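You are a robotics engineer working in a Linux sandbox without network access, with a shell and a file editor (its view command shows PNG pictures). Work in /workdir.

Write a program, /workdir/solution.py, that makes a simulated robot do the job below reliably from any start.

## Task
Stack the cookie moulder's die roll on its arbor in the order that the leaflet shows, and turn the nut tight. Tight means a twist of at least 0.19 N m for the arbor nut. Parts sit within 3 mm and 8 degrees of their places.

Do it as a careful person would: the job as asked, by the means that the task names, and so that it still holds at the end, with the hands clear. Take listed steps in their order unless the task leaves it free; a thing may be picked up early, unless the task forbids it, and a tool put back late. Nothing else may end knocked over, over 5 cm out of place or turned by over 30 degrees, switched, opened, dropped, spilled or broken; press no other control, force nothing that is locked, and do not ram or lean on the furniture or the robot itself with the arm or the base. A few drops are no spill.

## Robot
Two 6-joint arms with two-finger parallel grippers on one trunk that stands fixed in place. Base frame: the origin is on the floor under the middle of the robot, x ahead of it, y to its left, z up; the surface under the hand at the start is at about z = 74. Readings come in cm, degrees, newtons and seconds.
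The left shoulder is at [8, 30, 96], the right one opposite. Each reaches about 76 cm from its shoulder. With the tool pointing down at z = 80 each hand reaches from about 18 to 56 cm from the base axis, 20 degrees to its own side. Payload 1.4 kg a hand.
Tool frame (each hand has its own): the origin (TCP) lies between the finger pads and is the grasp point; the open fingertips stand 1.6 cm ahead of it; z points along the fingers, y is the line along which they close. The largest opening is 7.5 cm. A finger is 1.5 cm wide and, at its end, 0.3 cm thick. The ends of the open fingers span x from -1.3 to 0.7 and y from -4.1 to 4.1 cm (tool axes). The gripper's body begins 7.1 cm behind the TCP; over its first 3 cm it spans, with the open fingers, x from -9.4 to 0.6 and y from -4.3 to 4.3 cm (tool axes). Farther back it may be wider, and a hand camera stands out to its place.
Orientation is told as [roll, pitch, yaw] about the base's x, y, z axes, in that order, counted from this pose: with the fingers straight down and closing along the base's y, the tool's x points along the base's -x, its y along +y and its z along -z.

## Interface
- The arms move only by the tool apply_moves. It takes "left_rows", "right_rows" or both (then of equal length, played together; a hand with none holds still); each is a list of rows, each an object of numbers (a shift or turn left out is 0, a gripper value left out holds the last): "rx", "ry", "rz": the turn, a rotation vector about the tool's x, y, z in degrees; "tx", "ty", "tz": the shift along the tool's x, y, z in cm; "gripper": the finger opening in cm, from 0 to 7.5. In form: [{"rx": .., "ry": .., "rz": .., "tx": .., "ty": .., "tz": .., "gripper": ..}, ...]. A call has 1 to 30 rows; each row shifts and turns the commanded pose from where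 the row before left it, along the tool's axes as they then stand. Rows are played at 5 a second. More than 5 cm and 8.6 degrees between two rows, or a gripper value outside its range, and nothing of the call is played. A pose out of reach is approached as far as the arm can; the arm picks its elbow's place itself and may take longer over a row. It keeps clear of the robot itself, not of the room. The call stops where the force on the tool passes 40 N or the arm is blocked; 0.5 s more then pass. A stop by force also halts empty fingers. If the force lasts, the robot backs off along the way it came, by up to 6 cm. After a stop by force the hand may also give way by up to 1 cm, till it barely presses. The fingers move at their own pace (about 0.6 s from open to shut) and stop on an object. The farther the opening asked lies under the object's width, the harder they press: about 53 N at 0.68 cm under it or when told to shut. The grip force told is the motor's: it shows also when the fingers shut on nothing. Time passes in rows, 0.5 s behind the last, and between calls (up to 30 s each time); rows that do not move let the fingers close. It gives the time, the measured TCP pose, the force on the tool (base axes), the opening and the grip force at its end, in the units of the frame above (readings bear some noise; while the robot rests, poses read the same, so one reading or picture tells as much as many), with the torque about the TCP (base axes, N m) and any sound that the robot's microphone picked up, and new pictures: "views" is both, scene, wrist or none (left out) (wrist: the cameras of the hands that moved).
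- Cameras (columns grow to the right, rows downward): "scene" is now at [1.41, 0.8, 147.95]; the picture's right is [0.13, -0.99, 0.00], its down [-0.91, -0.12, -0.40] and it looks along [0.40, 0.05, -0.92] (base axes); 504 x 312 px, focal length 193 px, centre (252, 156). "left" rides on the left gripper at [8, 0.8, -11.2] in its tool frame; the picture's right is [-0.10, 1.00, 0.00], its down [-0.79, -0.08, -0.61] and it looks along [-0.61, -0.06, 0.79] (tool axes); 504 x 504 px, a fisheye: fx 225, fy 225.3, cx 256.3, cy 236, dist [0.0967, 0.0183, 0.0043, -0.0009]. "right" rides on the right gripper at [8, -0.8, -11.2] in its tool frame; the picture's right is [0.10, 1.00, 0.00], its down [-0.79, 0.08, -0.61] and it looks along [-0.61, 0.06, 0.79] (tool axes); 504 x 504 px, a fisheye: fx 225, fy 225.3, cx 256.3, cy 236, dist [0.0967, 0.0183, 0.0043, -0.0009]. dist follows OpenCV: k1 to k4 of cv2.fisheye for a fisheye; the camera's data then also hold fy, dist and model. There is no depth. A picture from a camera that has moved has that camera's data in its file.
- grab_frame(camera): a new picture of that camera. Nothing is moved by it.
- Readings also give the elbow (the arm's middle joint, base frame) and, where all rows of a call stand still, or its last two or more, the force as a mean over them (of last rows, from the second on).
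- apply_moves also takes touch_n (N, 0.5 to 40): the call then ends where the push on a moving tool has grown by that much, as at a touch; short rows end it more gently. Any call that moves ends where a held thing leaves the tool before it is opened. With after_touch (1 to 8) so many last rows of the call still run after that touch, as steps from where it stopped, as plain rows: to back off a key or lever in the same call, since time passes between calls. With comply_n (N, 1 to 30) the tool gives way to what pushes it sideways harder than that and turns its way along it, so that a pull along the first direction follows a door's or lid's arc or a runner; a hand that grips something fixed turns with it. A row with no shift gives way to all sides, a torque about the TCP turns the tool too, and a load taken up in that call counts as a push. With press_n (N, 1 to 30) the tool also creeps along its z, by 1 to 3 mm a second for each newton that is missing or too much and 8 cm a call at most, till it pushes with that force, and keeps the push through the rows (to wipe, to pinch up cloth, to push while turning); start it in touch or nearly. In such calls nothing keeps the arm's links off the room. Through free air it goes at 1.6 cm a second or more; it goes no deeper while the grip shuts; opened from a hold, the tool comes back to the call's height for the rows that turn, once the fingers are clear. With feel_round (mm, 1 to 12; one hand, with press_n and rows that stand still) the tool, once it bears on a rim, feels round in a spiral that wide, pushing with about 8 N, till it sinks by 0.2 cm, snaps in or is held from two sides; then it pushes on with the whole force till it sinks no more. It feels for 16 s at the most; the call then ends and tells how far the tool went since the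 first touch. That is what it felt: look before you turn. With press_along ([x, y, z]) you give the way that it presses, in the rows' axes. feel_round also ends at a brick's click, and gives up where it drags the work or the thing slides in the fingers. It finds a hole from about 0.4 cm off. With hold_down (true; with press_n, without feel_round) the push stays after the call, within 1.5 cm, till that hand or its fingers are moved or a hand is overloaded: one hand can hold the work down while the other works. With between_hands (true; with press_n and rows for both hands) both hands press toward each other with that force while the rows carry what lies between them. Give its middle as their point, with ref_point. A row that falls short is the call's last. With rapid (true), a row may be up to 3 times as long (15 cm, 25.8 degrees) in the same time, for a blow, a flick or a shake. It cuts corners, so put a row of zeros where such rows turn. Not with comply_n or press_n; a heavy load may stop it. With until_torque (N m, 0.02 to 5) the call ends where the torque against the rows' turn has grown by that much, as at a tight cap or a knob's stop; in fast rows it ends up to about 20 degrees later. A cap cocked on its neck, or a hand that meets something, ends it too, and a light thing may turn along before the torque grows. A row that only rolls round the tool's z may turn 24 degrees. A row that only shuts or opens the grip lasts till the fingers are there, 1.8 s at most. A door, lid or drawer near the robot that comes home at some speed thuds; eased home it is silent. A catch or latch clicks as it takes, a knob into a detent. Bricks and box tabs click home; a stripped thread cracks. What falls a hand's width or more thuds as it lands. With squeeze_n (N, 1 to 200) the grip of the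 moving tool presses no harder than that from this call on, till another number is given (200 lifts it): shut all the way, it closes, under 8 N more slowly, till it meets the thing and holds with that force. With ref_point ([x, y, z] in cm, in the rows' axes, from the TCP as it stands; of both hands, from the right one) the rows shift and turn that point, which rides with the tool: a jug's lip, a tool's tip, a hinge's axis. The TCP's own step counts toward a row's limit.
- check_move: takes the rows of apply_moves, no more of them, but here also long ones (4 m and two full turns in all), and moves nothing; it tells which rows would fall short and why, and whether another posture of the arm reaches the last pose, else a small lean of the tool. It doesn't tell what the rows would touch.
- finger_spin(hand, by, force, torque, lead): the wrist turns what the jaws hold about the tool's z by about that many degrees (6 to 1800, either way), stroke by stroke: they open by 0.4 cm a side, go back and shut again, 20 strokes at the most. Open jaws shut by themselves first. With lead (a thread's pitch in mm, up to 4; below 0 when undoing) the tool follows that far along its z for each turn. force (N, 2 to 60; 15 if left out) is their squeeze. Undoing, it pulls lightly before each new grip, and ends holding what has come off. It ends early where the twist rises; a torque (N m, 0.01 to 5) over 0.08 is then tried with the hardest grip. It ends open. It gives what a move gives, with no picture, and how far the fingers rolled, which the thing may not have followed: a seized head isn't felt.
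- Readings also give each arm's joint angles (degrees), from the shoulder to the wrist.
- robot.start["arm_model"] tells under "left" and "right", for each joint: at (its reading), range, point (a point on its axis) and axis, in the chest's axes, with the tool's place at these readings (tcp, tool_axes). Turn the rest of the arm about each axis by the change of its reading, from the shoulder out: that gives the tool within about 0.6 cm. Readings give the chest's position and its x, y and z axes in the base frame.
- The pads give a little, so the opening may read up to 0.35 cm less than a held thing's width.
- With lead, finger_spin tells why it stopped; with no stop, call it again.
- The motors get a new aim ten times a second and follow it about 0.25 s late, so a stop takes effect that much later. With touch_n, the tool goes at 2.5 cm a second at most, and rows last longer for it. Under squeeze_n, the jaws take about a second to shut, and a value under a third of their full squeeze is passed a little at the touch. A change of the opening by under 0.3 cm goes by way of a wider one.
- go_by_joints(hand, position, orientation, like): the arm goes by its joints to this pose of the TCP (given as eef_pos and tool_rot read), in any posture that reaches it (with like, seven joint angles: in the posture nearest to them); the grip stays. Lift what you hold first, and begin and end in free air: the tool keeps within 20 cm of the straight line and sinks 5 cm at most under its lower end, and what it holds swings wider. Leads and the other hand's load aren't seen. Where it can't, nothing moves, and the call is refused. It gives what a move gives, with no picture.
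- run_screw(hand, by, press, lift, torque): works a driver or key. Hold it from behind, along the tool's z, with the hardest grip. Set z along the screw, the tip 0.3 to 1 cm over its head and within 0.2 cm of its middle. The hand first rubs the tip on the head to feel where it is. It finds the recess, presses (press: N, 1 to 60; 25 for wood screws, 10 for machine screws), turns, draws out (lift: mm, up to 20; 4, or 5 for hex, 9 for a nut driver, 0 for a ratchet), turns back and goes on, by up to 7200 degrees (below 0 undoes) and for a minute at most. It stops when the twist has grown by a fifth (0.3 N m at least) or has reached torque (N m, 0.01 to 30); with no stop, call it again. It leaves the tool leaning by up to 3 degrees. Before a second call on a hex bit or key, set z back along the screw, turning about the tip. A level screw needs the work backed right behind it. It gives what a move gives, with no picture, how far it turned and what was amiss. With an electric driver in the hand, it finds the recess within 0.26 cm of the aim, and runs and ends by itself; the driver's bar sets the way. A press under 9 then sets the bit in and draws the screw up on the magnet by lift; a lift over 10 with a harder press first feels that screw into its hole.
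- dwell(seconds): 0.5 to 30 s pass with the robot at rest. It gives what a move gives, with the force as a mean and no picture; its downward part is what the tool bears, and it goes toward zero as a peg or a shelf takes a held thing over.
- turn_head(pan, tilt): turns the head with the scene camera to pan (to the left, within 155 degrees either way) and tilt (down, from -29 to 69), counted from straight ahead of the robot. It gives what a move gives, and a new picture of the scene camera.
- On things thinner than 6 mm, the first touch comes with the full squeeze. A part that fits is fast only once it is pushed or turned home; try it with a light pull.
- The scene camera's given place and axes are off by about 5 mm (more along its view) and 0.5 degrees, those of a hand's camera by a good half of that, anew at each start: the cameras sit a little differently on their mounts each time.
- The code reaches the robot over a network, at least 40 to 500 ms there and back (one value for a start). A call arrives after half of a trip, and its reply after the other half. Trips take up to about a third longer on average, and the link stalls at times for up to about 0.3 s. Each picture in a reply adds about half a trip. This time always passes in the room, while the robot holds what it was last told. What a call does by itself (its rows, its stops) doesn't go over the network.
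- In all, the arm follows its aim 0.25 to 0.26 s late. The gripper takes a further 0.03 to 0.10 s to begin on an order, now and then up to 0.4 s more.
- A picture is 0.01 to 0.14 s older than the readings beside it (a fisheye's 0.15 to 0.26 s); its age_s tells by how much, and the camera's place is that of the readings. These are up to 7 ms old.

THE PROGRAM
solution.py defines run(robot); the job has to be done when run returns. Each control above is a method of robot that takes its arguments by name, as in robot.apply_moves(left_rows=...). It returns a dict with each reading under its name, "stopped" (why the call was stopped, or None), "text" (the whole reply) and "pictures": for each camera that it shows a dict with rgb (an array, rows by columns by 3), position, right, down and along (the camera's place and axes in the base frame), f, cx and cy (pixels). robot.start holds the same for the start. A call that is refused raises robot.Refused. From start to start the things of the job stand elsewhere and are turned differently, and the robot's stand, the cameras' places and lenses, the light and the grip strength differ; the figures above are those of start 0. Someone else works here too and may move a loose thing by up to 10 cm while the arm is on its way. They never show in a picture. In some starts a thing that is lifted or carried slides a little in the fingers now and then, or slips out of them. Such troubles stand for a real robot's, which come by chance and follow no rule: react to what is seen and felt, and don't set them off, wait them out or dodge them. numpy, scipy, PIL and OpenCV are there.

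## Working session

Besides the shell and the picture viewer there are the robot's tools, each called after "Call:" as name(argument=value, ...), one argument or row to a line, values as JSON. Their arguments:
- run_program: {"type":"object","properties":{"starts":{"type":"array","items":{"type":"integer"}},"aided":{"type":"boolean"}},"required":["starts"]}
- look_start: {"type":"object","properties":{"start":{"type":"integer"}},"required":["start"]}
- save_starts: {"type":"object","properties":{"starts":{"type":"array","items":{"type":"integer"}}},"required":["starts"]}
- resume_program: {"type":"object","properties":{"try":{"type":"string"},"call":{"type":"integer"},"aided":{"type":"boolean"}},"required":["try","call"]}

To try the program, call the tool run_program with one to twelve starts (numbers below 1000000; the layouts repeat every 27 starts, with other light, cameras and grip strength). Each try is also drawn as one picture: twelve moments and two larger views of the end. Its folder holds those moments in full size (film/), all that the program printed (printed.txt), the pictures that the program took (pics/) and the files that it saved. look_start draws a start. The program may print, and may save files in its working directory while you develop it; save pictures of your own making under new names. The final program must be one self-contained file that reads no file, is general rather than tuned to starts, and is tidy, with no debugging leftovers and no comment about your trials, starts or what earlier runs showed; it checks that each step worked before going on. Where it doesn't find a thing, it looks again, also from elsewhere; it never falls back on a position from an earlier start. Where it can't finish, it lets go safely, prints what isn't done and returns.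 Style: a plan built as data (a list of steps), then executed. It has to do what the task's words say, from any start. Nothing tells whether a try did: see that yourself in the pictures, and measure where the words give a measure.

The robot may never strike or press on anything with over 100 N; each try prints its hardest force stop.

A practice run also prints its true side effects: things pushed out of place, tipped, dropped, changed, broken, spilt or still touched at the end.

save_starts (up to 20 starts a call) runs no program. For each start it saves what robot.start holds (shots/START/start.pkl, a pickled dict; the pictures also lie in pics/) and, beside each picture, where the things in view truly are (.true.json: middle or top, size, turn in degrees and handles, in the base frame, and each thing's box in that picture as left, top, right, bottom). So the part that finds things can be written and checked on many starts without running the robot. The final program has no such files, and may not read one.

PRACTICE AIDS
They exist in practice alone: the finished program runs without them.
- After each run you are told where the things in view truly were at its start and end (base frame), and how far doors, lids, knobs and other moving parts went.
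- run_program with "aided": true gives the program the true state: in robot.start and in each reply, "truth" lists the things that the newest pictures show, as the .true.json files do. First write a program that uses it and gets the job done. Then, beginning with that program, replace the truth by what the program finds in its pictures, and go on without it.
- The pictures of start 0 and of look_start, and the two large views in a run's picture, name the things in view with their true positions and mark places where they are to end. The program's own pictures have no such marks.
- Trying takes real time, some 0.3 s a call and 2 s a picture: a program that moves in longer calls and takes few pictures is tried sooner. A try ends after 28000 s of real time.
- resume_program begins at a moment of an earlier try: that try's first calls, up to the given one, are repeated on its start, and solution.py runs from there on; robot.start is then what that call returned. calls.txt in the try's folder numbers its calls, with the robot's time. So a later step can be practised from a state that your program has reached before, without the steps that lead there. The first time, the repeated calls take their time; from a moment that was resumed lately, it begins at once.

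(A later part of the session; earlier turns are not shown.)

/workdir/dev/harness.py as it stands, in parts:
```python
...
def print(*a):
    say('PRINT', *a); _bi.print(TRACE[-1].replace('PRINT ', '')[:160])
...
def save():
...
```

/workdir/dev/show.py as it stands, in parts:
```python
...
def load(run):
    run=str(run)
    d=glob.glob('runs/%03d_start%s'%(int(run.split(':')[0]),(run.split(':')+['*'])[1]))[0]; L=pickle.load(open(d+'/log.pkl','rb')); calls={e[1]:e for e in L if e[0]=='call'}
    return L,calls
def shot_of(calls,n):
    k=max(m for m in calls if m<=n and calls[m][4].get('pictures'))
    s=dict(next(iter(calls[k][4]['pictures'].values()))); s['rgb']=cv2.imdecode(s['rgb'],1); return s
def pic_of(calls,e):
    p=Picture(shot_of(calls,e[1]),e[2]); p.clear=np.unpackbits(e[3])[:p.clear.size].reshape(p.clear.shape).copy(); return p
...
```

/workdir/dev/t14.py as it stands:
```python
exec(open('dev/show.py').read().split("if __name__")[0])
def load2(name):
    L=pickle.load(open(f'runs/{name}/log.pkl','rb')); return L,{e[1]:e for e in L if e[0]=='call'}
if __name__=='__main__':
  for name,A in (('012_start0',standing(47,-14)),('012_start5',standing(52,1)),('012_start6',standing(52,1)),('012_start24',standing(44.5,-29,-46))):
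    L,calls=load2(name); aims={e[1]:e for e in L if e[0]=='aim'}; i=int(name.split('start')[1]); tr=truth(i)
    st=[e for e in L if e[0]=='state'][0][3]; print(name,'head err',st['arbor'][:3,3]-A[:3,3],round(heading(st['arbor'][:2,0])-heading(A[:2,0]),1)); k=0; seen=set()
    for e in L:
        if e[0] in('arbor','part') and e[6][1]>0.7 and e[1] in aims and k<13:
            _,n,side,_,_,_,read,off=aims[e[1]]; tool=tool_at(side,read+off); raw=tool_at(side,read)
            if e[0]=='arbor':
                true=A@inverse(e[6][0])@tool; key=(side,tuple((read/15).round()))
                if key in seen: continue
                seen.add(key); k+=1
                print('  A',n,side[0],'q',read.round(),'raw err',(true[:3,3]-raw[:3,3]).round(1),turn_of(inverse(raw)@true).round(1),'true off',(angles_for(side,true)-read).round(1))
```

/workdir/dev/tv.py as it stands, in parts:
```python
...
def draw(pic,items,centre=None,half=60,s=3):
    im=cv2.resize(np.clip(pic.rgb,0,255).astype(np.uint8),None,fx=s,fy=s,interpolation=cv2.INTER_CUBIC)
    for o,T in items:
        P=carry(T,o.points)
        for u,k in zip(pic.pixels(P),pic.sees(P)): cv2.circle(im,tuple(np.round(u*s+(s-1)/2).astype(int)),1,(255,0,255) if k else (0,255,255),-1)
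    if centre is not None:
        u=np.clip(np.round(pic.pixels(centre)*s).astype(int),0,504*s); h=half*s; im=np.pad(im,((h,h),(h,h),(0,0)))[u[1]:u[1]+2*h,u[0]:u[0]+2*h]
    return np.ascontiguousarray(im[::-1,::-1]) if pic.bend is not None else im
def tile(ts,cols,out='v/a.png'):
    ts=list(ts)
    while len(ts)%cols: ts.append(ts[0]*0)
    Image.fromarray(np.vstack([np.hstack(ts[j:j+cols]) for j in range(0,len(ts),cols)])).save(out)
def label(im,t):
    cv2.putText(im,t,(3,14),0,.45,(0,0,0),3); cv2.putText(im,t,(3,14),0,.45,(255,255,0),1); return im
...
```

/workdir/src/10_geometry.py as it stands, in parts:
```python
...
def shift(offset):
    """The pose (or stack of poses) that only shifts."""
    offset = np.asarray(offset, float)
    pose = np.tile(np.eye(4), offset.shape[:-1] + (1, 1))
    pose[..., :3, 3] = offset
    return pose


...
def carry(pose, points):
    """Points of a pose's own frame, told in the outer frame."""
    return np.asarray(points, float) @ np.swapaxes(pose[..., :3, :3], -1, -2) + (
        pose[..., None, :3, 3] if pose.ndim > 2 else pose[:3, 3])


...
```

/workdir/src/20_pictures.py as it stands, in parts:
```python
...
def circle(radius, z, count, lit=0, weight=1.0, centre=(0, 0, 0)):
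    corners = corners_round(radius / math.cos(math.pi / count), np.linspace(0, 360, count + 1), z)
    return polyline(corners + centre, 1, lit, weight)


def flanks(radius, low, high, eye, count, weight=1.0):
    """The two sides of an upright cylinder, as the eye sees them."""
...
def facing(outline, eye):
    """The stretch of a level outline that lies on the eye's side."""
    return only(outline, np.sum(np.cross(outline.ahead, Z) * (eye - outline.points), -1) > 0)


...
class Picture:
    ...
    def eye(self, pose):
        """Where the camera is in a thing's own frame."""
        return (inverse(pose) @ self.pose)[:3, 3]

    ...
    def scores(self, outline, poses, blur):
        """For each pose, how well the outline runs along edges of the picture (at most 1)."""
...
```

```bash
cd /workdir && sed -n '1,112p' runs/012_start0/trace.txt | cut -c1-170
```

```text
#0 0s STEP 0 take the hands out of the head's view
#2 3s   glide 1 [39.1 30.  98.5] err [-0.04  0.01  0.02] [-0.1  0.4  0. ] F [-1.9  0.2 -0.8] w 7.51
#3 7s   sweep left 2 [ 27.   44.7 104. ] err [ 0.02 -0.06  0.17] F [ 1.4 -0.7  0.4] w 7.51
#5 9s   glide 1 [ 39.6 -30.1  98.5] err [ 0.01 -0.05 -0.21] [ 0.   0.7 -0.1] F [-5.9  1.  -3.8] w 7.51
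#6 14s   sweep right 2 [ 26.8 -44.8 103.8] err [-0.19 -0.11 -0.05] F [ 2.6 -2.   3.4] w 7.51
#6 14s STEP 1 find the arbor and read the leaflet
#7 15s STEP 2 find the loose parts
#8 17s SURVEY white 1.06 [43.3 12.6] space 1.03 [46.1  2.7] end c 1.00 [27.2 -4.4] drive 0.99 [38.1 -1.9] space 0.91 [ 32.3 -13. ] green 0.89 [53.9  8. ] blue  0.87 [31.1
#8 17s STEP 3 free the parts that the stack would wall in
#8 17s STEP 4 put on the part of panel 2
#8 17s PICK drive gear [38.09 -1.88] right cost 3.46 az 41.23 tilt 20 7.50
#9 25s   sweep right 2 [ 44.2 -14.4  98.5] err [-0.59 -0.05  0.04] F [-4.2 -1.9 -2.6] w 7.51
#10 26s   fit arbor True 0.96 tip d [-0.07 -0.58 -0.47] [ 2.9  3.7 -3.4]
#11 28s   grip 7.50 7.51 0.20 F [-3.6 -2.  -0.9]
#12 32s   sweep right 3 [36.  -3.6 82.6] err [0.11 0.15 0.15] F [1.1 1.  3.3] w 7.51
#13 33s   fit drive gear 0.90 d [-0.73 -0.68  0.23] [ -0.2   0.2 -15.8]
#14 34s   glide 1 [36.4 -3.4 78.4] err [ 0.04 -0.05 -0.11] [-0.5 -0.   0.1] F [-2.6 -0.5  2. ] w 7.51
#15 35s   fit drive gear 0.90 d [ 0.12 -0.14  0.13] [ 0.1  0.  -0.2]
#16 37s   glide 1 [37.1 -3.  76.3] err [0.17 0.11 0.06] [ 0.2 -0.3  0. ] F [-2.8 -1.5  1.5] w 7.51
#18 39s   settle 2 [37.1 -3.  76.2] err [0.1  0.03 0.01] [-0. -0.  0.] F [-2.  -1.5 -0.4] w 7.51
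#19 40s   grip 0.00 5.69 36.30 F [1.4 0.4 0.2]
#20 43s   glide 1 [36.  -3.9 82.6] err [ 0.04 -0.07 -0.45] [-0.2  0.2  0. ] F [-0.1  1.6 -3.1] w 5.69
#21 46s   sweep right 3 [ 45.9 -13.9  99.3] err [-0.38 -0.12 -0.09] F [-5.4 -1.  -2.1] w 5.69
#22 48s   fit drive gear 0.88 d [-0.12 -0.06 -0.06] [-0.   0.1 -0.4]
#22 48s   fit arbor False 0.45 tip d [-0.19 -0.27 -0.03] [ 0.5 -1.1 -0.4]
#22 48s   fit arbor True 0.47 tip d [-0.89 -0.64 -0.24] [ 1.7 -3.4 -0.3]
#22 48s PRINT put on the part of panel 2: the arbor is not to be made out
#22 48s RECOVER {'keep_hold': True}
#23 50s   grip 7.51 7.51 0.20 F [ 1.9 -0.4  1.2]
#25 52s STEP 4 put on the part of panel 2
#26 53s   sweep right 2 [ 46.2 -13.8  99.5] err [-0.23 -0.08 -0.02] F [-4.9 -1.1 -2.8] w 5.69
#27 54s   fit drive gear 0.88 d [-0.    0.    0.01] [ 0.  -0.2  0.2]
#27 54s   fit arbor False 0.94 tip d [ 0.1  -0.05  0.08] [-0.1 -0.1 -0.2]
#28 57s   glide 1 [ 46.4 -13.7  96. ] err [-0.06  0.05  0.09] [ 0.   0.  -0.1] F [1.3 0.6 1.5] w 5.69
#31 60s   settle 3 [ 46.4 -13.7  95.8] err [-0.02 -0.01 -0.12] [ 0.1  0.3 -0.4] F [-6.1 -1.3 -3.2] w 5.69
#32 61s   glide 1 [ 46.4 -13.7  94.2] err [0.05 0.12 0.23] [-0.1 -0.4  0.1] F [3.  0.5 1.4] w 5.69
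#33 62s   glide 1 [ 46.4 -13.7  93. ] err [-0.06 -0.08  0.17] [-0.1  0.3  0.1] F [0.1 0.3 2.1] w 5.69
#34 64s   glide 1 [ 46.4 -13.7  91.8] err [-0.18  0.02 -0.22] [-0.1  0.7  0. ] F [-0.1  0.5  0.8] w 5.69
#35 65s   glide 1 [ 46.4 -13.7  90.6] err [-0.18 -0.11 -0.02] [-0.3  0.8  0.1] F [-0.6  1.3  3.2] w 5.69
#36 67s   glide 1 [ 46.4 -13.7  89.4] err [-0.26 -0.03 -0.08] [-0.1  0.5 -0.1] F [0.3 0.  1.7] w 5.69
#37 68s   glide 1 [ 46.4 -13.7  88.2] err [-0.26 -0.1   0.04] [-0.3  0.7 -0. ] F [2.  1.2 0.6] w 5.69
#38 69s   glide 1 [ 46.4 -13.7  87. ] err [-0.27 -0.17 -0.04] [-0.2  0.8  0. ] F [-1.1  0.7  1.4] w 5.69
#39 71s   grip 7.50 7.49 0.10 F [-1.6 -1.2  0.6]
#40 73s   glide 1 [ 46.4 -13.7  99.4] err [ 0.04  0.14 -0.27] [ 0.  0. -0.] F [-2.8 -0.7 -2.5] w 7.49
#41 74s   fit arbor False 0.84 tip d [-0.06  0.16  0.09] [-0.1  0.1 -0. ]
#41 74s   SEAT drive gear 0.82 dh -0.02
#41 74s STEP 5 put on the part of panel 3
#42 80s   sweep right 2 [ 27.2 -44.4 103.3] err [0.19 0.29 0.09] F [ 1.6 -0.9  2.7] w 7.49
#43 81s SURVEY white 1.06 [43.3 12.6] space 1.03 [46.   2.7] end c 1.01 [27.2 -4.4] space 0.91 [ 32.3 -13. ] green 0.88 [53.9  8. ] blue  0.87 [31.1 10.5] space 0.78 [ 34
#43 81s PICK spacer [45.99  2.66] right cost 3.53 az 39.23 tilt 20 6.36
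#44 84s   grip 6.36 6.39 0.00 F [ 1.6 -0.9  1.5]
#46 92s   sweep right 3 [43.8  1.  82.6] err [0.03 0.17 0.21] F [-5.  -3.7 -0.8] w 6.39
#47 94s   fit spacer 0.95 d [-0.73 -0.21  0.25] [ 0.5 -0.3 -0. ]
#48 95s   glide 1 [44.2  1.6 78.4] err [-0.02 -0.11  0.19] [-0.  -0.  -0.1] F [-2.9 -2.   1.6] w 6.39
#49 96s   fit spacer 0.84 d [0.03 0.06 0.12] [ 0.2 -0.1  0. ]
#50 98s   glide 1 [44.9  2.2 76.3] err [ 0.15 -0.1   0.06] [-0.  -0.  -0.2] F [-7.8 -5.8  2.2] w 6.39
#52 100s   settle 2 [44.9  2.2 76.2] err [0.12 0.06 0.07] [ 0.2 -0.1 -0. ] F [ 2.4  2.6 -0.3] w 6.39
#53 101s   grip 0.00 4.07 35.90 F [0.5 0.1 0. ]
#54 103s   glide 1 [43.7  1.2 82.5] err [-0.38 -0.41 -1.19] [-1.   1.4  0. ] F [ 2.5  1.2 -3. ] w 4.07
#55 107s   sweep right 3 [ 46.4 -13.8  97.5] err [ 0.1  -0.08 -0.92] F [6.8 1.9 2. ] w 4.07
#56 108s   fit spacer 0.87 d [0.02 0.   0.2 ] [-0.1  0.2 -0. ]
#56 108s   fit arbor False 0.81 tip d [ 0.04 -0.05  0.05] [ 0.  -0.2 -0.2]
#57 110s   glide 1 [ 46.3 -13.7  95.8] err [-0.08 -0.08 -0.52] [-0.4  0.8 -0.1] F [ 4.6  2.8 -0.7] w 4.07
#59 112s   settle 2 [ 46.3 -13.7  95.6] err [-0.03  0.04 -0.07] [ 0.2 -0.  -0.1] F [4.6 1.9 0.8] w 4.07
#60 113s   glide 1 [ 46.3 -13.7  93.8] err [-0.01 -0.08 -0.05] [-0.1 -0.1  0.2] F [-4.5 -0.5 -1.2] w 4.01
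#61 115s   glide 1 [ 46.3 -13.7  92.5] err [-0.14  0.15 -0.19] [-0.  0. -0.] F [-2.2 -1.1 -0.3] w 4.01
#62 116s   glide 1 [ 46.3 -13.7  91.1] err [-0.17 -0.01  0.06] [-0.   0.2  0.1] F [0.  1.1 0.5] w 4.01
#63 118s   glide 1 [ 46.3 -13.7  89.7] err [-0.11 -0.14  0.08] [-0.3  0.5 -0. ] F [-0.1  0.  -0.8] w 4.01
#64 119s   glide 1 [ 46.3 -13.7  88.3] err [-0.25 -0.   -0.13] [ 0.1  0.4 -0. ] F [3.4 0.5 0.9] w 4.01
#65 120s   glide 1 [ 46.3 -13.7  86.9] err [-0.27 -0.02 -0.04] [-0.3  0.4  0.4] F [-1.8 -0.9  0.1] w 4.01
#66 122s   grip 6.36 6.32 0.10 F [-0.2 -0.4  0.8]
#67 124s   glide 1 [ 46.3 -13.7  99.2] err [-0.06 -0.01 -0.39] [ 0.3 -0.1 -0. ] F [-2.1 -1.2 -2.8] w 6.32
#68 125s   fit arbor False 0.84 tip d [-0.01 -0.1  -0.  ] [0.2 0.2 0.1]
#68 125s   SEAT spacer 0.97 dh -0.08
#68 125s STEP 6 put on the part of panel 4
#68 125s PICK blue die ring [31.11 10.48] right cost 3.56 az 58.19 tilt 20 7.50
#69 127s   grip 7.50 7.51 0.10 F [-0.6 -0.3 -0.8]
#70 132s   sweep right 3 [29.9  8.  83.7] err [ 0.31 -0.05  0.5 ] F [1.7 1.5 1.6] w 7.51
#71 133s   fit blue die ring 0.94 d [-0.93 -1.08  0.09] [0.2 0.3 7.8]
#72 134s   glide 1 [29.5  8.3 79.1] err [ 0.01 -0.01  0.2 ] [ 0.4 -0.5  0. ] F [0.4 0.  2.1] w 7.51
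#73 135s   fit blue die ring 0.85 d [-0.03 -0.    0.1 ] [1.  0.4 3.1]
#74 137s   glide 1 [29.9  9.  76.9] err [0.46 0.43 0.36] [ 1.  -0.6 -0.2] F [-2.5 -4.4  0.9] w 7.51
#76 139s   settle 2 [29.9  9.  76.8] err [-0.07 -0.22 -0.06] [-0.3  0.  -0.1] F [1.1 0.5 1.9] w 7.51
#77 141s   grip 0.00 5.47 35.10 F [0.5 0.1 3. ]
#78 143s NOTE stopped in row 7 (right hand): the held thing left the tool; the commanded pose is now the measured one ['stopped in row 7 (right hand): the held thing left
#78 143s PRINT put on the part of panel 4: the right arm was stopped: stopped in row 7 (right hand): the held thing left the tool; the commanded pose is now the measured 
#78 143s RECOVER {'keep_hold': True}
#79 144s   grip 7.51 7.51 0.10 F [ 0.5 -0.1  0.2]
#81 146s   grip 7.16 7.18 0.20 F [-0.3 -1.   0.6]
#82 147s STEP 6 put on the part of panel 4
#84 156s   sweep right 3 [ 27.1 -44.5 103.1] err [ 0.01  0.21 -0.09] F [ 0.7 -1.1  0.1] w 7.18
#85 157s SURVEY white 1.06 [43.3 12.6] end c 1.01 [27.2 -4.4] space 0.90 [ 32.3 -13. ] green 0.88 [53.9  8. ] blue  0.88 [30.6  9.6] space 0.77 [ 34.2 -32.4] arbor 0.68 [
#85 157s PICK blue die ring [30.61  9.62] right cost 3.94 az 33.15 tilt 20 7.50
#86 160s   grip 7.50 7.49 0.00 F [ 1.1 -0.9  1.7]
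#88 169s   sweep right 2 [28.3  7.8 83.3] err [ 0.03 -0.3   0.12] F [-1.7 -3.2  1.9] w 7.49
#89 170s   fit blue die ring 0.91 d [-0.81 -1.13  0.11] [0.3 0.1 8.3]
#90 171s   glide 1 [28.7  7.8 79.1] err [-0.07 -0.    0.01] [ 0.1 -0.   0.1] F [-0.8 -0.4  1.9] w 7.49
#91 172s   fit blue die ring 0.92 d [ 0.12 -0.12  0.14] [ 0.3 -0.1 -2. ]
#92 174s   glide 1 [29.5  8.1 77. ] err [0.22 0.02 0.28] [ 0.1 -0.2 -0.1] F [-1.8 -1.7  1.2] w 7.49
#94 176s   settle 2 [29.5  8.1 76.9] err [ 0.03 -0.19 -0.17] [-0.1  0.1  0. ] F [-1.8 -3.7  1.5] w 7.49
#95 178s   grip 0.00 5.47 35.60 F [-0.3 -1.9  1.3]
#96 180s   glide 1 [28.1  7.  82.8] err [-0.26 -0.21 -0.49] [-0.8  0.7  0. ] F [ 3.1  2.3 -2.9] w 5.47
#97 185s   sweep right 3 [ 46.1 -13.5  99.2] err [-0.01  0.11 -0.95] F [-2.7 -0.3 -3.4] w 5.47
#98 186s   fit blue die ring 0.78 d [0.06 0.02 0.1 ] [-0.8  0.4 -1. ]
#98 186s   fit arbor False 0.46 tip d [-0.25 -0.49 -0.16] [ 0.9 -2.1  0.2]
#98 186s   fit arbor True 0.38 tip d [-0.58 -0.45 -0.15] [ 0.8 -3.2  0.3]
#98 186s PRINT put on the part of panel 4: the arbor is not to be made out
#98 186s RECOVER {'keep_hold': False}
#99 189s   grip 7.51 7.51 0.00 F [0.3 0.  0.1]
#101 191s SET DOWN
#102 199s   sweep right 3 [30.4 10.2 81.1] err [-0.14 -0.14 -0.31] F [ 0.  -0.1  1.2] w 5.47
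#103 201s   glide 1 [30.5 10.3 76.1] err [-0.07  0.05  0.68] [ 0.1 -0.   0.4] F [1.  1.7 5.3] w 5.47
```

```bash
cd /workdir && sed -n '205,235p;322,406p' runs/012_start0/trace.txt | cut -c1-170; cat dev/tv.py
```

```text
#190 353s   grip 6.36 6.37 0.10 F [-3.6 -0.7 -0.7]
#191 358s   sweep right 3 [ 31.5 -32.1  82.6] err [0.19 0.05 0.17] F [ 5.  -0.3 -1.3] w 6.37
#192 359s   fit spacer 0.85 d [ 0.02 -0.12 -0.27] [-0.1  0.1 -0. ]
#193 361s   glide 1 [ 32.8 -32.4  77.9] err [0.07 0.17 0.04] [ 0.2 -0.2  0. ] F [-1.6  0.6  3.6] w 6.37
#194 362s   fit spacer 0.81 d [-0.21  0.09  0.36] [ 0.4  0.1 -0. ]
#195 364s   glide 1 [ 33.5 -32.3  76. ] err [0.09 0.03 0.05] [ 0.1  0.  -0. ] F [-2.1 -0.8  1. ] w 6.37
#197 366s   settle 2 [ 33.5 -32.3  75.9] err [-0.02  0.03 -0.07] [ 0.  -0.3  0.1] F [-1.5  0.9  1.3] w 6.37
#198 367s   grip 0.00 4.01 36.10 F [-1.2 -0.5  0.2]
#199 370s   glide 1 [ 31.9 -32.2  82.1] err [-0.08 -0.   -0.07] [-0.  -0.1 -0.1] F [ 0.5  0.4 -2.3] w 4.01
#200 373s NOTE stopped in row 12 (right hand): the held thing left the tool; the commanded pose is now the measured one ['heard: thud', 'stopped in row 12 (right hand): t
#200 373s PRINT put on the part of panel 7: the right arm was stopped: stopped in row 12 (right hand): the held thing left the tool; the commanded pose is now the measure
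#200 373s RECOVER {'keep_hold': True}
#201 374s   grip 7.51 7.51 0.00 F [ 0.1  1.3 -0.3]
#203 376s   grip 7.16 7.13 0.00 F [-0.1  0.4  0.1]
#204 377s STEP 9 put on the part of panel 7
#205 381s   sweep right 2 [ 27.2 -44.7 103.6] err [0.18 0.07 0.05] F [ 0.8  0.1 -2. ] w 7.13
#206 382s SURVEY end c 1.01 [27.2 -4.4] green 0.89 [53.9  8. ] space 0.82 [ 35.2 -24.5] arbor 0.51 [44.8 21. ]
#206 382s PICK spacer [ 35.25 -24.52] right cost 3.57 az 10.61 tilt 20 6.36
#207 385s   grip 6.36 6.34 0.10 F [-0.5  0.7 -2.1]
#208 391s   sweep right 2 [ 32.2 -25.   82.3] err [-0.25  0.06 -0.12] F [ 2.  -0.7  1. ] w 6.34
#209 392s   fit spacer 0.98 d [-0.24 -0.31 -0.36] [ 0.4 -0.3 -0. ]
#210 393s   glide 1 [ 33.7 -25.1  77.8] err [-0.31  0.1   0.03] [ 0.1  0.4 -0.1] F [0.7 1.4 2.1] w 6.34
#211 394s   fit spacer 0.88 d [ 0.09 -0.07  0.16] [ 0.  -0.1 -0. ]
#212 396s   glide 1 [ 34.6 -25.   75.7] err [-0.07 -0.04 -0.01] [-0.1  0.4  0. ] F [-3.1  1.   1.8] w 6.34
#213 397s   settle 1 [ 34.6 -25.   75.6] err [-0.   -0.07  0.01] [-0.1  0.1  0.1] F [-0.3  1.1  5.3] w 6.34
#214 399s   grip 0.00 4.01 36.60 F [-0.1  0.3  5.2]
#215 401s   glide 1 [ 33.  -25.4  81.9] err [-0.04 -0.11 -0.14] [-0.1 -0.1  0.1] F [ 1.3 -0.1 -4.9] w 4.01
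#216 405s   sweep right 3 [ 46.1 -13.6  98.1] err [-0.13  0.21 -0.27] F [-7.3 -3.7 -3.5] w 4.00
#217 406s   fit spacer 0.85 d [-0.14 -0.05 -0.26] [-0.4  0.7  0. ]
#217 406s   fit arbor False 0.92 tip d [ 0.04 -0.07  0.03] [-0.3  0.1 -0.1]
#218 408s   glide 1 [ 46.3 -13.7  96.2] err [-0.2   0.01 -0.18] [-0.2  0.5 -0. ] F [8.7 1.8 1.9] w 4.00
#294 547s   fit arbor nut 0.87 d [0.24 0.55 0.64] [0.5 0.  0. ]
#295 548s   glide 1 [ 56.4 -15.7  79.2] err [-0.37  0.03 -0.14] [ 0.1  0.5 -0.1] F [-4.4 -1.1  0.8] w 5.54
#296 550s   fit arbor nut 0.88 d [0.07 0.05 0.04] [ 0.1 -0.1 -0. ]
#297 551s   glide 1 [ 56.7 -14.9  77. ] err [ 0.   -0.01  0.12] [ 0.3  0.4 -0.1] F [-7.8 -1.6  1.3] w 5.54
#299 553s   settle 2 [ 56.7 -14.9  76.9] err [-0.25 -0.1  -0.01] [-0.3  0.6 -0. ] F [ 2.9  0.4 -1. ] w 5.54
#300 555s   grip 0.00 3.26 36.80 F [ 7.8  1.3 -0.5]
#301 557s   glide 1 [ 56.1 -16.5  83.2] err [-0.19 -0.05 -0.69] [-0.1  0.5  0.3] F [ 0.5  1.4 -2.2] w 3.26
#302 562s   sweep right 4 [ 45.8 -13.9  97.8] err [-0.29 -0.01 -0.49] F [8.7 2.4 2.5] w 3.24
#303 563s   fit arbor nut 0.91 d [-0.15 -0.04 -0.17] [ 1.3 -1.8 -0. ]
#303 563s   fit arbor False 0.83 tip d [-0.08 -0.06  0.23] [-0.1 -0.5 -0.3]
#304 565s   glide 1 [ 46.3 -13.8  98.8] err [ 0.08  0.07 -0.4 ] [ 0.1 -0.  -0.1] F [-9.5 -4.1 -5.2] w 3.24
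#305 566s   fit arbor nut 0.91 d [-0.08 -0.02  0.06] [0.1 0.5 0. ]
#305 566s   fit arbor False 0.76 tip d [ 0.03 -0.08  0.16] [0.2 0.1 0.3]
#306 568s   glide 1 [ 46.4 -13.7  96.5] err [-0.19 -0.14 -0.29] [-0.4  0.8 -0. ] F [4.8 0.9 0.7] w 3.24
#308 570s   settle 2 [ 46.4 -13.7  96.3] err [ 0.04 -0.03  0.03] [-0.   0.   0.2] F [-1.8 -0.1 -2.3] w 3.24
#309 572s   glide 1 [ 46.4 -13.7  95. ] err [-0.04 -0.08  0.28] [-0.1  0.   0.1] F [3.7 1.4 0.3] w 3.24
#311 576s   grip 5.56 5.54 0.00 F [-4.3 -2.3 -1.9]
#311 576s PRINT put on the part of panel 10: a pose is out of the right arm's reach
#311 576s RECOVER {'keep_hold': False}
#312 577s   grip 7.51 7.51 0.10 F [0.2 0.  0. ]
#314 579s   grip 7.16 7.15 0.10 F [-2.4 -1.3 -0.4]
#315 580s STEP 12 put on the part of panel 10
#317 588s   sweep right 3 [ 44.7 -14.4  98.4] err [-0.1  -0.   -0.12] F [-3.5 -0.2 -0.8] w 7.15
#318 588s   fit arbor False 0.78 tip d [ 0.18 -0.08 -0.3 ] [-0.1  0.6 -0.3]
#318 588s   SEAT arbor nut 0.92 dh 0.92
#318 588s STEP 13 turn the nut tight
#319 590s   sweep right 2 [ 44.9 -14.1  98.6] err [0.07 0.23 0.12] F [-0.5  0.9  0.3] w 7.15
#320 591s   fit arbor False 0.74 tip d [ 0.01  0.04 -0.06] [0.  0.1 0.1]
#320 591s   SEAT arbor nut 0.90 dh 0.95
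#321 593s   grip 4.86 4.82 0.10 F [-2.7 -1.4 -1.1]
#322 595s   sweep right 2 [ 45.9 -14.   99.2] err [-0.07 -0.08  0.02] F [3.2 2.  1.8] w 4.82
#323 596s   fit arbor False 0.76 tip d [-0.18  0.   -0.26] [ 0.5  0.  -0.1]
#324 598s   glide 1 [ 46.  -13.9  95.1] err [-0.12 -0.03 -0.1 ] [0.  0.  0.1] F [-0.9  0.1  2.1] w 4.82
#327 601s   settle 3 [ 46.  -13.9  95. ] err [ 0.04  0.06 -0.  ] [-0.   0.  -0.2] F [-0.6  0.5  1.3] w 4.82
#328 604s   stroke 4.86 err [ 0.04  0.02 -0.04] [-0.2 -0.3 -0.1] F [-7.9  0.1 -2. ] T [ 0.01 -0.04 -0.05] w 4.82
#329 610s   stroke 0 err [ 0.1  -0.05  0.09] [ 0.5 -0.2 -0.2] F [-3.6 -3.6 -0.5] T [0.01 0.06 0.13] w 3.28
#330 616s   stroke 4.86 err [0.09 0.14 0.03] [ 0.  -0.3  0.1] F [-2.3  0.3  0.4] T [-0.12  0.04 -0.05] w 4.88
#331 624s   stroke 0 err [ 0.19 -0.12  0.21] [ 0.7 -0.2 -0.4] F [-5.6 -3.6 -0.7] T [ 0.11 -0.13  0.05] w 3.26
#332 630s   stroke 4.86 err [ 0.03 -0.    0.01] [-0.1 -0.1  0.2] F [-7.2  0.  -1.7] T [-0.06 -0.03 -0.02] w 4.84
#333 637s   stroke 0 err [ 0.1  -0.05  0.26] [ 0.7 -0.4  0.1] F [-6.6 -4.9 -0.1] T [0.21 0.03 0.08] w 3.26
#334 642s   stroke 4.86 err [0.14 0.07 0.01] [ 0.  -0.5 -0. ] F [-7.3  0.  -1.8] T [-0.09 -0.05 -0.04] w 4.84
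#335 651s   stroke 0 err [ 0.19 -0.06  0.25] [ 0.8 -0.1 -0.4] F [ 1.4 -0.6  1.8] T [ 0.17 -0.11  0.07] w 3.26
#336 657s   stroke 4.86 err [ 0.1   0.05 -0.03] [0.  0.1 0. ] F [-1.  -0.5 -1. ] T [-0.02  0.03 -0.02] w 4.84
#337 663s   stroke 0 err [ 0.07 -0.07  0.17] [ 0.8 -0.4  0. ] F [-5.7 -5.2  0.9] T [0.14 0.13 0.11] w 3.26
#338 668s   stroke 4.86 err [ 0.09 -0.06  0.13] [ 0.1 -0.3  0.1] F [-4.3  0.4 -2.4] T [-0.04 -0.05 -0.04] w 4.84
#339 677s NOTE stopped in row 21 (right hand): the torque grew by the amount asked; the commanded pose is now the measured one ['stopped in row 21 (right hand): the torqu
#340 678s   grip 4.86 4.84 0.10 F [1.9 1.2 1.3]
#343 683s   stroke 0 err [-0.1  -0.01 -0.01] [-0.1  0.1  0.2] F [-4.2 -3.2 -0.1] T [ 0.04 -0.07  0.09] w 3.31
#343 683s TIGHT? False [ 0.04 -0.07  0.09]
#344 688s   stroke 4.86 err [-0.    0.11  0.05] [-0.1 -0.2  0.1] F [-7.1 -0.2 -1.6] T [-0.05 -0.09 -0.07] w 4.81
#345 696s   stroke 0 err [ 0.18 -0.12  0.25] [ 0.2 -0.7  0.1] F [-0.8 -1.5  0.5] T [0.02 0.   0.08] w 3.29
#346 702s   stroke 4.86 err [ 0.01  0.09 -0.09] [-0.1 -0.2  0.1] F [-7.2  1.1 -1.5] T [-0.04 -0.06  0.01] w 4.90
#347 709s   stroke 0 err [ 0.19 -0.09  0.15] [ 0.3 -0.4 -0.1] F [0.4 0.2 1.5] T [ 0.09 -0.02  0.  ] w 3.29
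#348 714s   stroke 4.86 err [0.04 0.03 0.07] [ 0.1 -0.1 -0.1] F [-8.9  0.7 -3. ] T [ 0.02 -0.05 -0.03] w 4.88
#349 722s   stroke 0 err [ 0.13 -0.05  0.28] [ 0.3 -0.4 -0.1] F [-7.3 -4.7  0.1] T [ 0.15 -0.13  0.09] w 3.28
#350 728s   stroke 4.86 err [0.06 0.13 0.01] [ 0.  -0.1  0.3] F [-8.7 -0.5 -2.7] T [-0.11 -0.05 -0.04] w 4.88
#351 735s   stroke 0 err [ 0.17 -0.08  0.23] [ 0.6 -0.5 -0.3] F [-3.5 -3.7  0.2] T [ 0.14 -0.02  0.04] w 3.26
#352 741s   stroke 4.86 err [ 0.12 -0.07 -0.09] [ 0.1 -0.   0.2] F [-8.5  0.4 -2.7] T [-0.08 -0.07 -0.04] w 4.84
#353 747s   stroke 0 err [ 0.05 -0.02  0.13] [ 0.6 -0.1 -0.2] F [-7.1 -5.9  0.6] T [ 0.23 -0.24  0.06] w 3.26
#354 752s   stroke 4.86 err [-0.03  0.11  0.1 ] [-0.1 -0.2 -0.2] F [-1.6  2.1  0.2] T [-0.08  0.02 -0.04] w 4.84
#355 759s   stroke 0 err [ 0.16 -0.13  0.32] [ 0.3 -0.6  0.1] F [-1.6 -2.7  0.4] T [0.04 0.3  0.11] w 3.26
#356 764s   stroke 4.86 err [-0.02  0.01 -0.03] [-0.1  0.2  0.1] F [-8.1 -0.1 -2.5] T [-0.03 -0.1  -0.02] w 4.84
#357 772s   stroke 0 err [ 0.15 -0.11  0.21] [ 0.6 -0.5 -0.1] F [-0.4 -0.6  0.9] T [0.08 0.17 0.02] w 3.26
#358 777s   stroke 4.86 err [ 0.02 -0.06  0.  ] [ 0.  -0.3  0. ] F [-7.7  0.1 -2.1] T [-0.04 -0.08 -0.06] w 4.84
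#359 786s NOTE stopped in row 20 (right hand): the torque grew by the amount asked; the commanded pose is now the measured one ['stopped in row 20 (right hand): the torqu
#360 787s   grip 4.86 4.84 0.00 F [2.6 1.7 0.7]
#363 792s   stroke 0 err [ 0.12 -0.14  0.08] [-0.1  0.   0.7] F [-4.  -3.8  0.3] T [ 0.15 -0.14  0.25] w 3.26
#363 792s TIGHT? False [ 0.15 -0.14  0.25]
#364 796s   stroke 4.86 err [0.17 0.19 0.01] [-0.1 -0.4  0.1] F [-2.8 -0.5 -0.4] T [-0.06 -0.02 -0.07] w 4.84
#365 805s   stroke 0 err [ 0.35 -0.35  0.33] [-0.6 -0.4  0.7] F [-1.3 -2.9 -0.8] T [0.04 0.12 0.25] w 3.31
#366 810s   stroke 4.86 err [0.11 0.15 0.07] [ 0.  -0.6  0. ] F [-1.9  0.1 -0.4] T [-0.08 -0.02 -0.04] w 4.82
#367 817s   stroke 0 err [ 0.35 -0.42  0.23] [-0.8 -0.6  0.7] F [-7.2 -5.9 -0.9] T [ 0.11 -0.35  0.23] w 3.31
#368 822s   stroke 4.86 err [-0.14 -0.05 -0.05] [ 0.3 -0.2  0.3] F [-4.8  0.  -1.1] T [-0.08 -0.02 -0.05] w 4.82
#369 828s NOTE stopped in row 14 (right hand): the torque grew by the amount asked; the commanded pose is now the measured one ['stopped in row 14 (right hand): the torqu
#370 830s   grip 4.86 4.84 0.10 F [-0.6 -0.6  0. ]
#373 835s   stroke 0 err [-0.14  0.05 -0.05] [0.  0.2 1.8] F [ 0.4 -1.1  1.8] T [ 0.09 -0.13  0.37] w 3.26
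#373 835s TIGHT? True [ 0.09 -0.13  0.37]
#374 836s   grip 4.86 4.84 0.10 F [ 2.1 -0.2  0.3]
#375 838s   glide 1 [ 45.9 -13.9  98. ] err [ 0.17 -0.02  0.04] [ 0.3 -0.5 -0.2] F [ 0.4 -0.1 -2.8] w 4.84
#376 840s   sweep right 3 [ 44.9 -14.4  98.4] err [ 0.12 -0.05 -0.12] F [-5.1 -1.6 -1.8] w 4.84
#377 841s   fit arbor False 0.72 tip d [ 0.01 -0.02  0.37] [-0.4 -0.   0.3]
#377 841s   SEAT arbor nut 0.88 dh -0.02
#377 841s STEP 14 take the hands clear
#378 846s   sweep right 2 [ 26.9 -44.6 103.3] err [-0.02  0.02  0.17] F [ 2.9 -2.5  2.7] w 4.84
#378 846s PRINT The die roll is stacked and its nut is tight.
import sys; sys.path.insert(0,'dev')
import glob,pickle,time,json
from PIL import Image
exec(''.join(open(f).read() for f in sorted(glob.glob('src/[1-4]*.py'))))
np.set_printoptions(suppress=True,linewidth=170,precision=2)
def rd(r,h):
    T=shift(r[h+'_eef_pos']); T[:3,:3]=Rotation.from_euler('xyz',r[h+'_tool_rot'],degrees=True).as_matrix(); return T@FINGERS_DOWN
def draw(pic,items,centre=None,half=60,s=3):
    im=cv2.resize(np.clip(pic.rgb,0,255).astype(np.uint8),None,fx=s,fy=s,interpolation=cv2.INTER_CUBIC)
    for o,T in items:
        P=carry(T,o.points)
        for u,k in zip(pic.pixels(P),pic.sees(P)): cv2.circle(im,tuple(np.round(u*s+(s-1)/2).astype(int)),1,(255,0,255) if k else (0,255,255),-1)
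    if centre is not None:
        u=np.clip(np.round(pic.pixels(centre)*s).astype(int),0,504*s); h=half*s; im=np.pad(im,((h,h),(h,h),(0,0)))[u[1]:u[1]+2*h,u[0]:u[0]+2*h]
    return np.ascontiguousarray(im[::-1,::-1]) if pic.bend is not None else im
def tile(ts,cols,out='v/a.png'):
    ts=list(ts)
    while len(ts)%cols: ts.append(ts[0]*0)
    Image.fromarray(np.vstack([np.hstack(ts[j:j+cols]) for j in range(0,len(ts),cols)])).save(out)
def label(im,t):
    cv2.putText(im,t,(3,14),0,.45,(0,0,0),3); cv2.putText(im,t,(3,14),0,.45,(255,255,0),1); return im
PARTS={p.name:p for p in (GEAR,SPACER,BLUE,WHITE,GREEN,COLLAR,NUT)}
def truth(i):
    T={}
    for c in ['scene','left','right']:
        for t in json.load(open(f'shots/{i}/pics/000_{c}.true.json'))['things']:
            T[(t['name'],tuple(t['centre']))]=t
    return list(T.values())
```

```bash
cd /workdir && cat > dev/t15.py <<'E'
exec(open('dev/t14.py').read().split("if __name__")[0])
tiles=[]
for name in ('012_start0','012_start5','012_start6','012_start24'):
    L,calls=load2(name); es=[e for e in L if e[0]=='arbor']; seen=set(); es=[e for e in es if not (e[1] in seen or seen.add(e[1]))]
    print(name,len(es),[(e[1],len(e[4]),round(e[6][1],2)) for e in es][:14])
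    for e in es[:5]:
        p=pic_of(calls,e); p.rgb=shot_of(calls,e[1])['rgb'].astype(np.float32); T=e[6][0]
        tiles.append(label(draw(p,[],carry(T,[0,0,17]),30,4),name[9:]+':%d'%e[1]))
tile(tiles,5)
E
python3 dev/t15.py
```

```text
Traceback (most recent call last):
  File "/workdir/dev/t15.py", line 1, in <module>
    exec(open('dev/t14.py').read().split("if __name__")[0])
    ~~~~^^^^^^^^^^^^^^^^^^^^^^^^^^^^^^^^^^^^^^^^^^^^^^^^^^^
  File "<string>", line 1
    exec(open('dev/show.py').read().split("
                                          ^
SyntaxError: unterminated string literal (detected at line 1)
```

View /workdir/v/a.png

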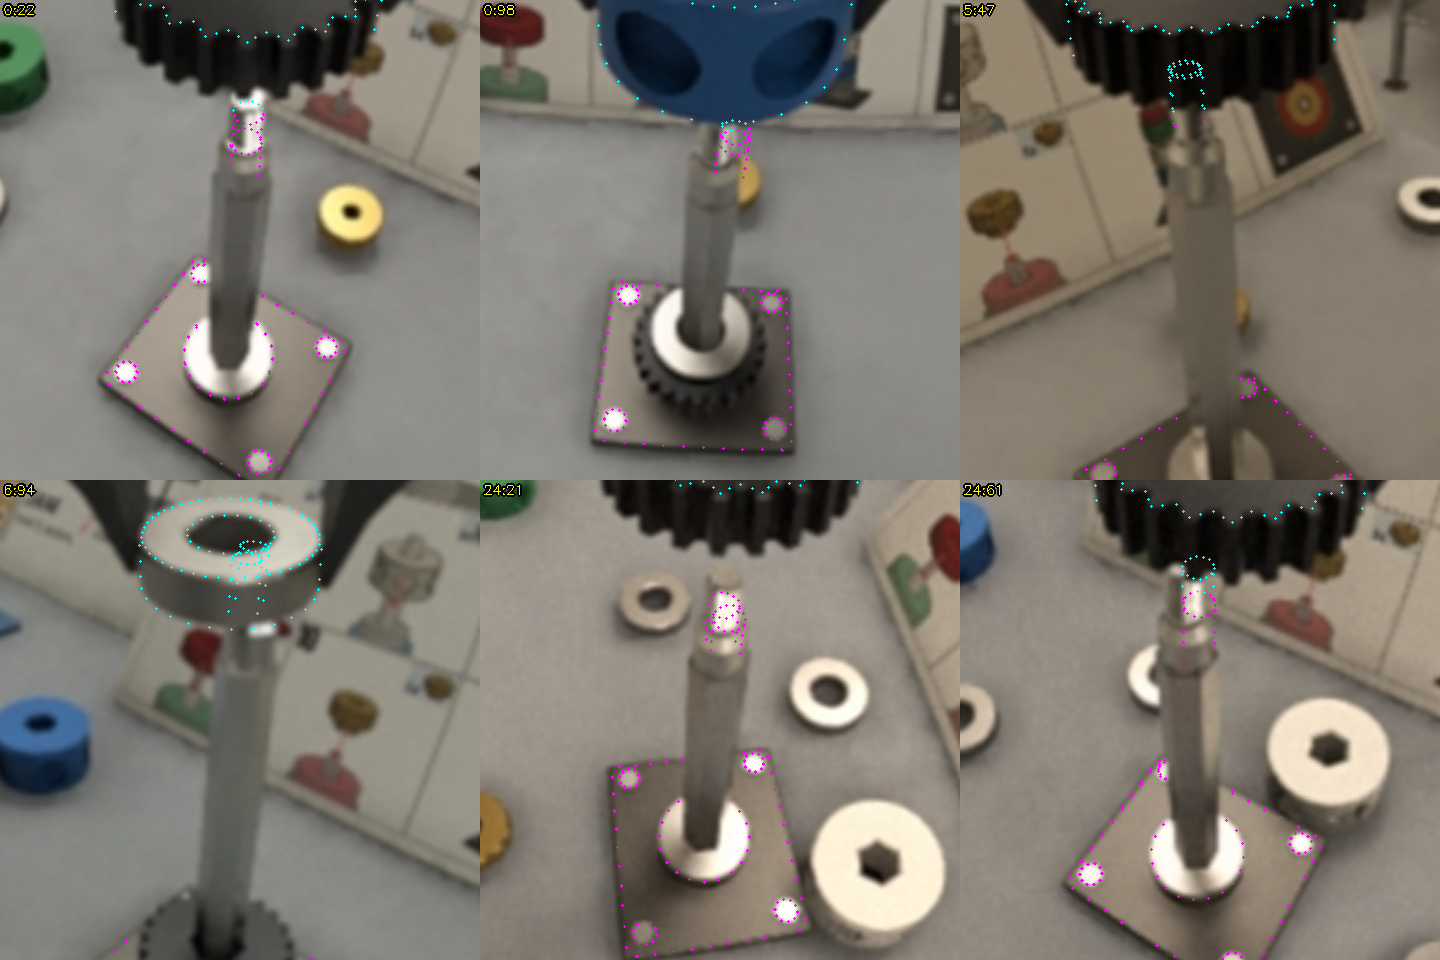

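```bash
cd /workdir && cat > dev/lg.py <<'E'
exec(open('dev/show.py').read().split("if __name"+"__")[0])
def load2(name):
    L=pickle.load(open(f'runs/{name}/log.pkl','rb')); return L,{e[1]:e for e in L if e[0]=='call'}
def arbor_entries(L):
    seen=set(); return [e for e in L if e[0]=='arbor' and not (e[1] in seen or seen.add(e[1]))]
E
cat > dev/t15.py <<'E'
exec(open('dev/lg.py').read())
tiles=[]
for name in ('012_start0','012_start5','012_start6','012_start24'):
    L,calls=load2(name); es=arbor_entries(L)
    print(name,len(es),[(e[1],len(e[4]),float(round(e[6][1],2))) for e in es][:14])
    for e in es[:6]:
        p=pic_of(calls,e); p.rgb=shot_of(calls,e[1])['rgb'].astype(np.float32); T=e[6][0]
        tiles.append(label(draw(p,[],carry(T,[0,0,17]),30,4),name[9:]+':%d'%e[1]))
tile(tiles,6)
E
python3 dev/t15.py; ls runs/011_start1 runs/008_start0
```

```text
012_start0 31 [(10, 0, 0.96), (22, 0, 0.45), (27, 0, 0.94), (41, 1, 0.84), (56, 1, 0.81), (68, 2, 0.84), (98, 2, 0.46), (120, 2, 0.93), (122, 2, 0.95), (137, 3, 0.87), (149, 3, 0.94), (163, 4, 0.85), (173, 4, 0.68), (175, 4, 0.78)]
012_start5 11 [(11, 0, 0.9), (35, 0, 0.86), (47, 0, 0.0), (53, 0, 0.0), (55, 0, 0.0), (101, 0, 0.85), (103, 0, 0.73), (106, 0, 0.81), (111, 0, 0.9), (113, 0, 0.89), (116, 0, 0.63)]
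012_start6 6 [(11, 0, 0.86), (35, 0, 0.88), (64, 0, 0.87), (80, 1, 0.91), (92, 1, 0.0), (94, 1, 0.0)]
012_start24 7 [(10, 0, 0.93), (21, 0, 0.48), (26, 0, 0.45), (28, 0, 0.52), (61, 0, 0.0), (66, 0, 0.0), (68, 0, 0.59)]
runs/008_start0:
calls.txt
film
film.png
log.pkl
pics
printed.txt
solution.py

runs/011_start1:
calls.txt
film
film.png
log.pkl
pics
printed.txt
solution.py
```

View /workdir/v/a.png

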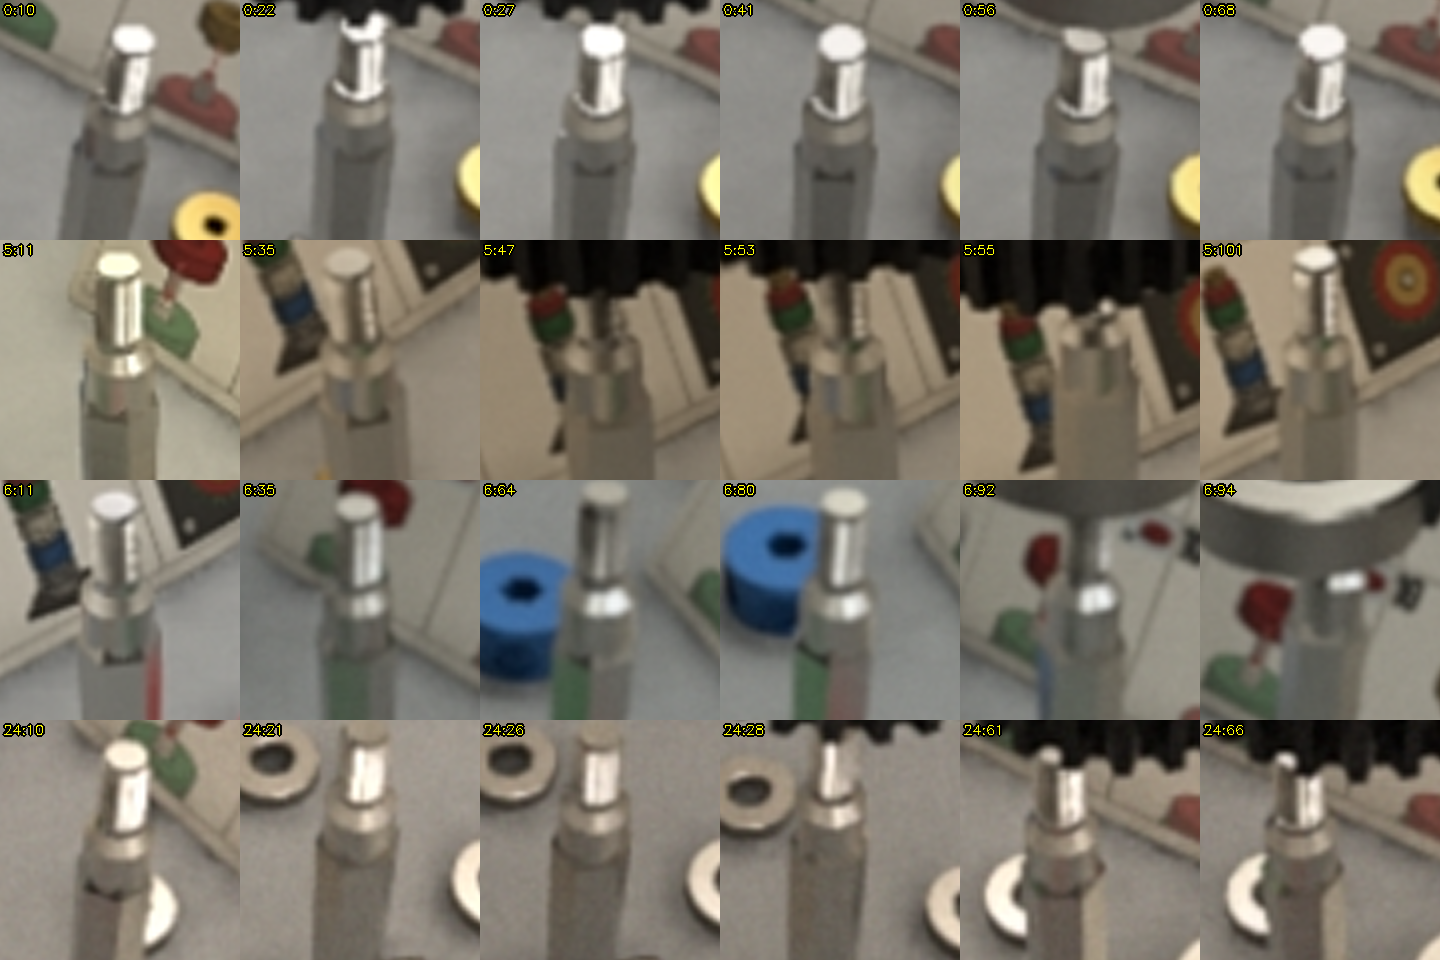

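```bash
cd /workdir && cat > dev/t16.py <<'E'
exec(open('dev/lg.py').read())
rs=np.arange(.3,1.01,.025); zs=np.arange(15,19.9,.05); M=np.zeros((len(zs),len(rs))); F=M*0; n=0
for name in ('012_start0','012_start5','012_start6','012_start24'):
    L,calls=load2(name)
    es=[e for e in arbor_entries(L) if e[6][1]>0.8 and len(e[4])<6][:7]
    for e in es:
        p=pic_of(calls,e); T=e[6][0]; eye=p.eye(T); n+=1
        for j,r in enumerate(rs):
            P=T@shift(zs[:,None]*Z)
            M[:,j]+=p.scores(facing(circle(r,0,24),eye-17*Z),P,0.5); F[:,j]+=p.scores(flanks(r,-.2,.2,eye,3),P,0.5)
M/=n; F/=n; print(n)
for A in (M,F):
    c=np.argwhere((A==maximum_filter(A,(7,7)))&(A>0.08)); print([(float(zs[a].round(2)),float(rs[b].round(2)),float(A[a,b].round(2))) for a,b in c])
print([(float(z.round(1)),float(rs[np.argmax(F[i])].round(2))) for i,z in enumerate(zs) if i%4==0])
im=cv2.resize(np.hstack([M,F])[::-1],None,fx=6,fy=6,interpolation=0); Image.fromarray(np.clip(im*400+80,0,255).astype(np.uint8)).save('v/a.png')
E
python3 dev/t16.py
```

```text
18
[(15.2, 0.3, 0.17), (15.65, 0.4, 0.2), (15.85, 0.88, 0.35), (15.9, 0.53, 0.19), (16.15, 0.75, 0.21), (17.1, 0.73, 0.45), (17.55, 0.48, 0.45), (19.5, 0.35, 0.71)]
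[(15.1, 0.88, 0.66), (15.75, 0.3, 0.11), (16.6, 0.75, 0.48), (17.2, 0.78, 0.38), (18.45, 0.43, 0.6), (19.4, 0.4, 0.46), (19.85, 1.0, 0.13)]
[(15.0, 0.88), (15.2, 0.9), (15.4, 0.9), (15.6, 0.9), (15.8, 0.88), (16.0, 0.85), (16.2, 0.78), (16.4, 0.75), (16.6, 0.75), (16.8, 0.8), (17.0, 0.75), (17.2, 0.78), (17.4, 0.75), (17.6, 0.48), (17.8, 0.4), (18.0, 0.4), (18.2, 0.43), (18.4, 0.43), (18.6, 0.43), (18.8, 0.48), (19.0, 0.5), (19.2, 0.48), (19.4, 0.4), (19.6, 0.4), (19.8, 0.4)]
```

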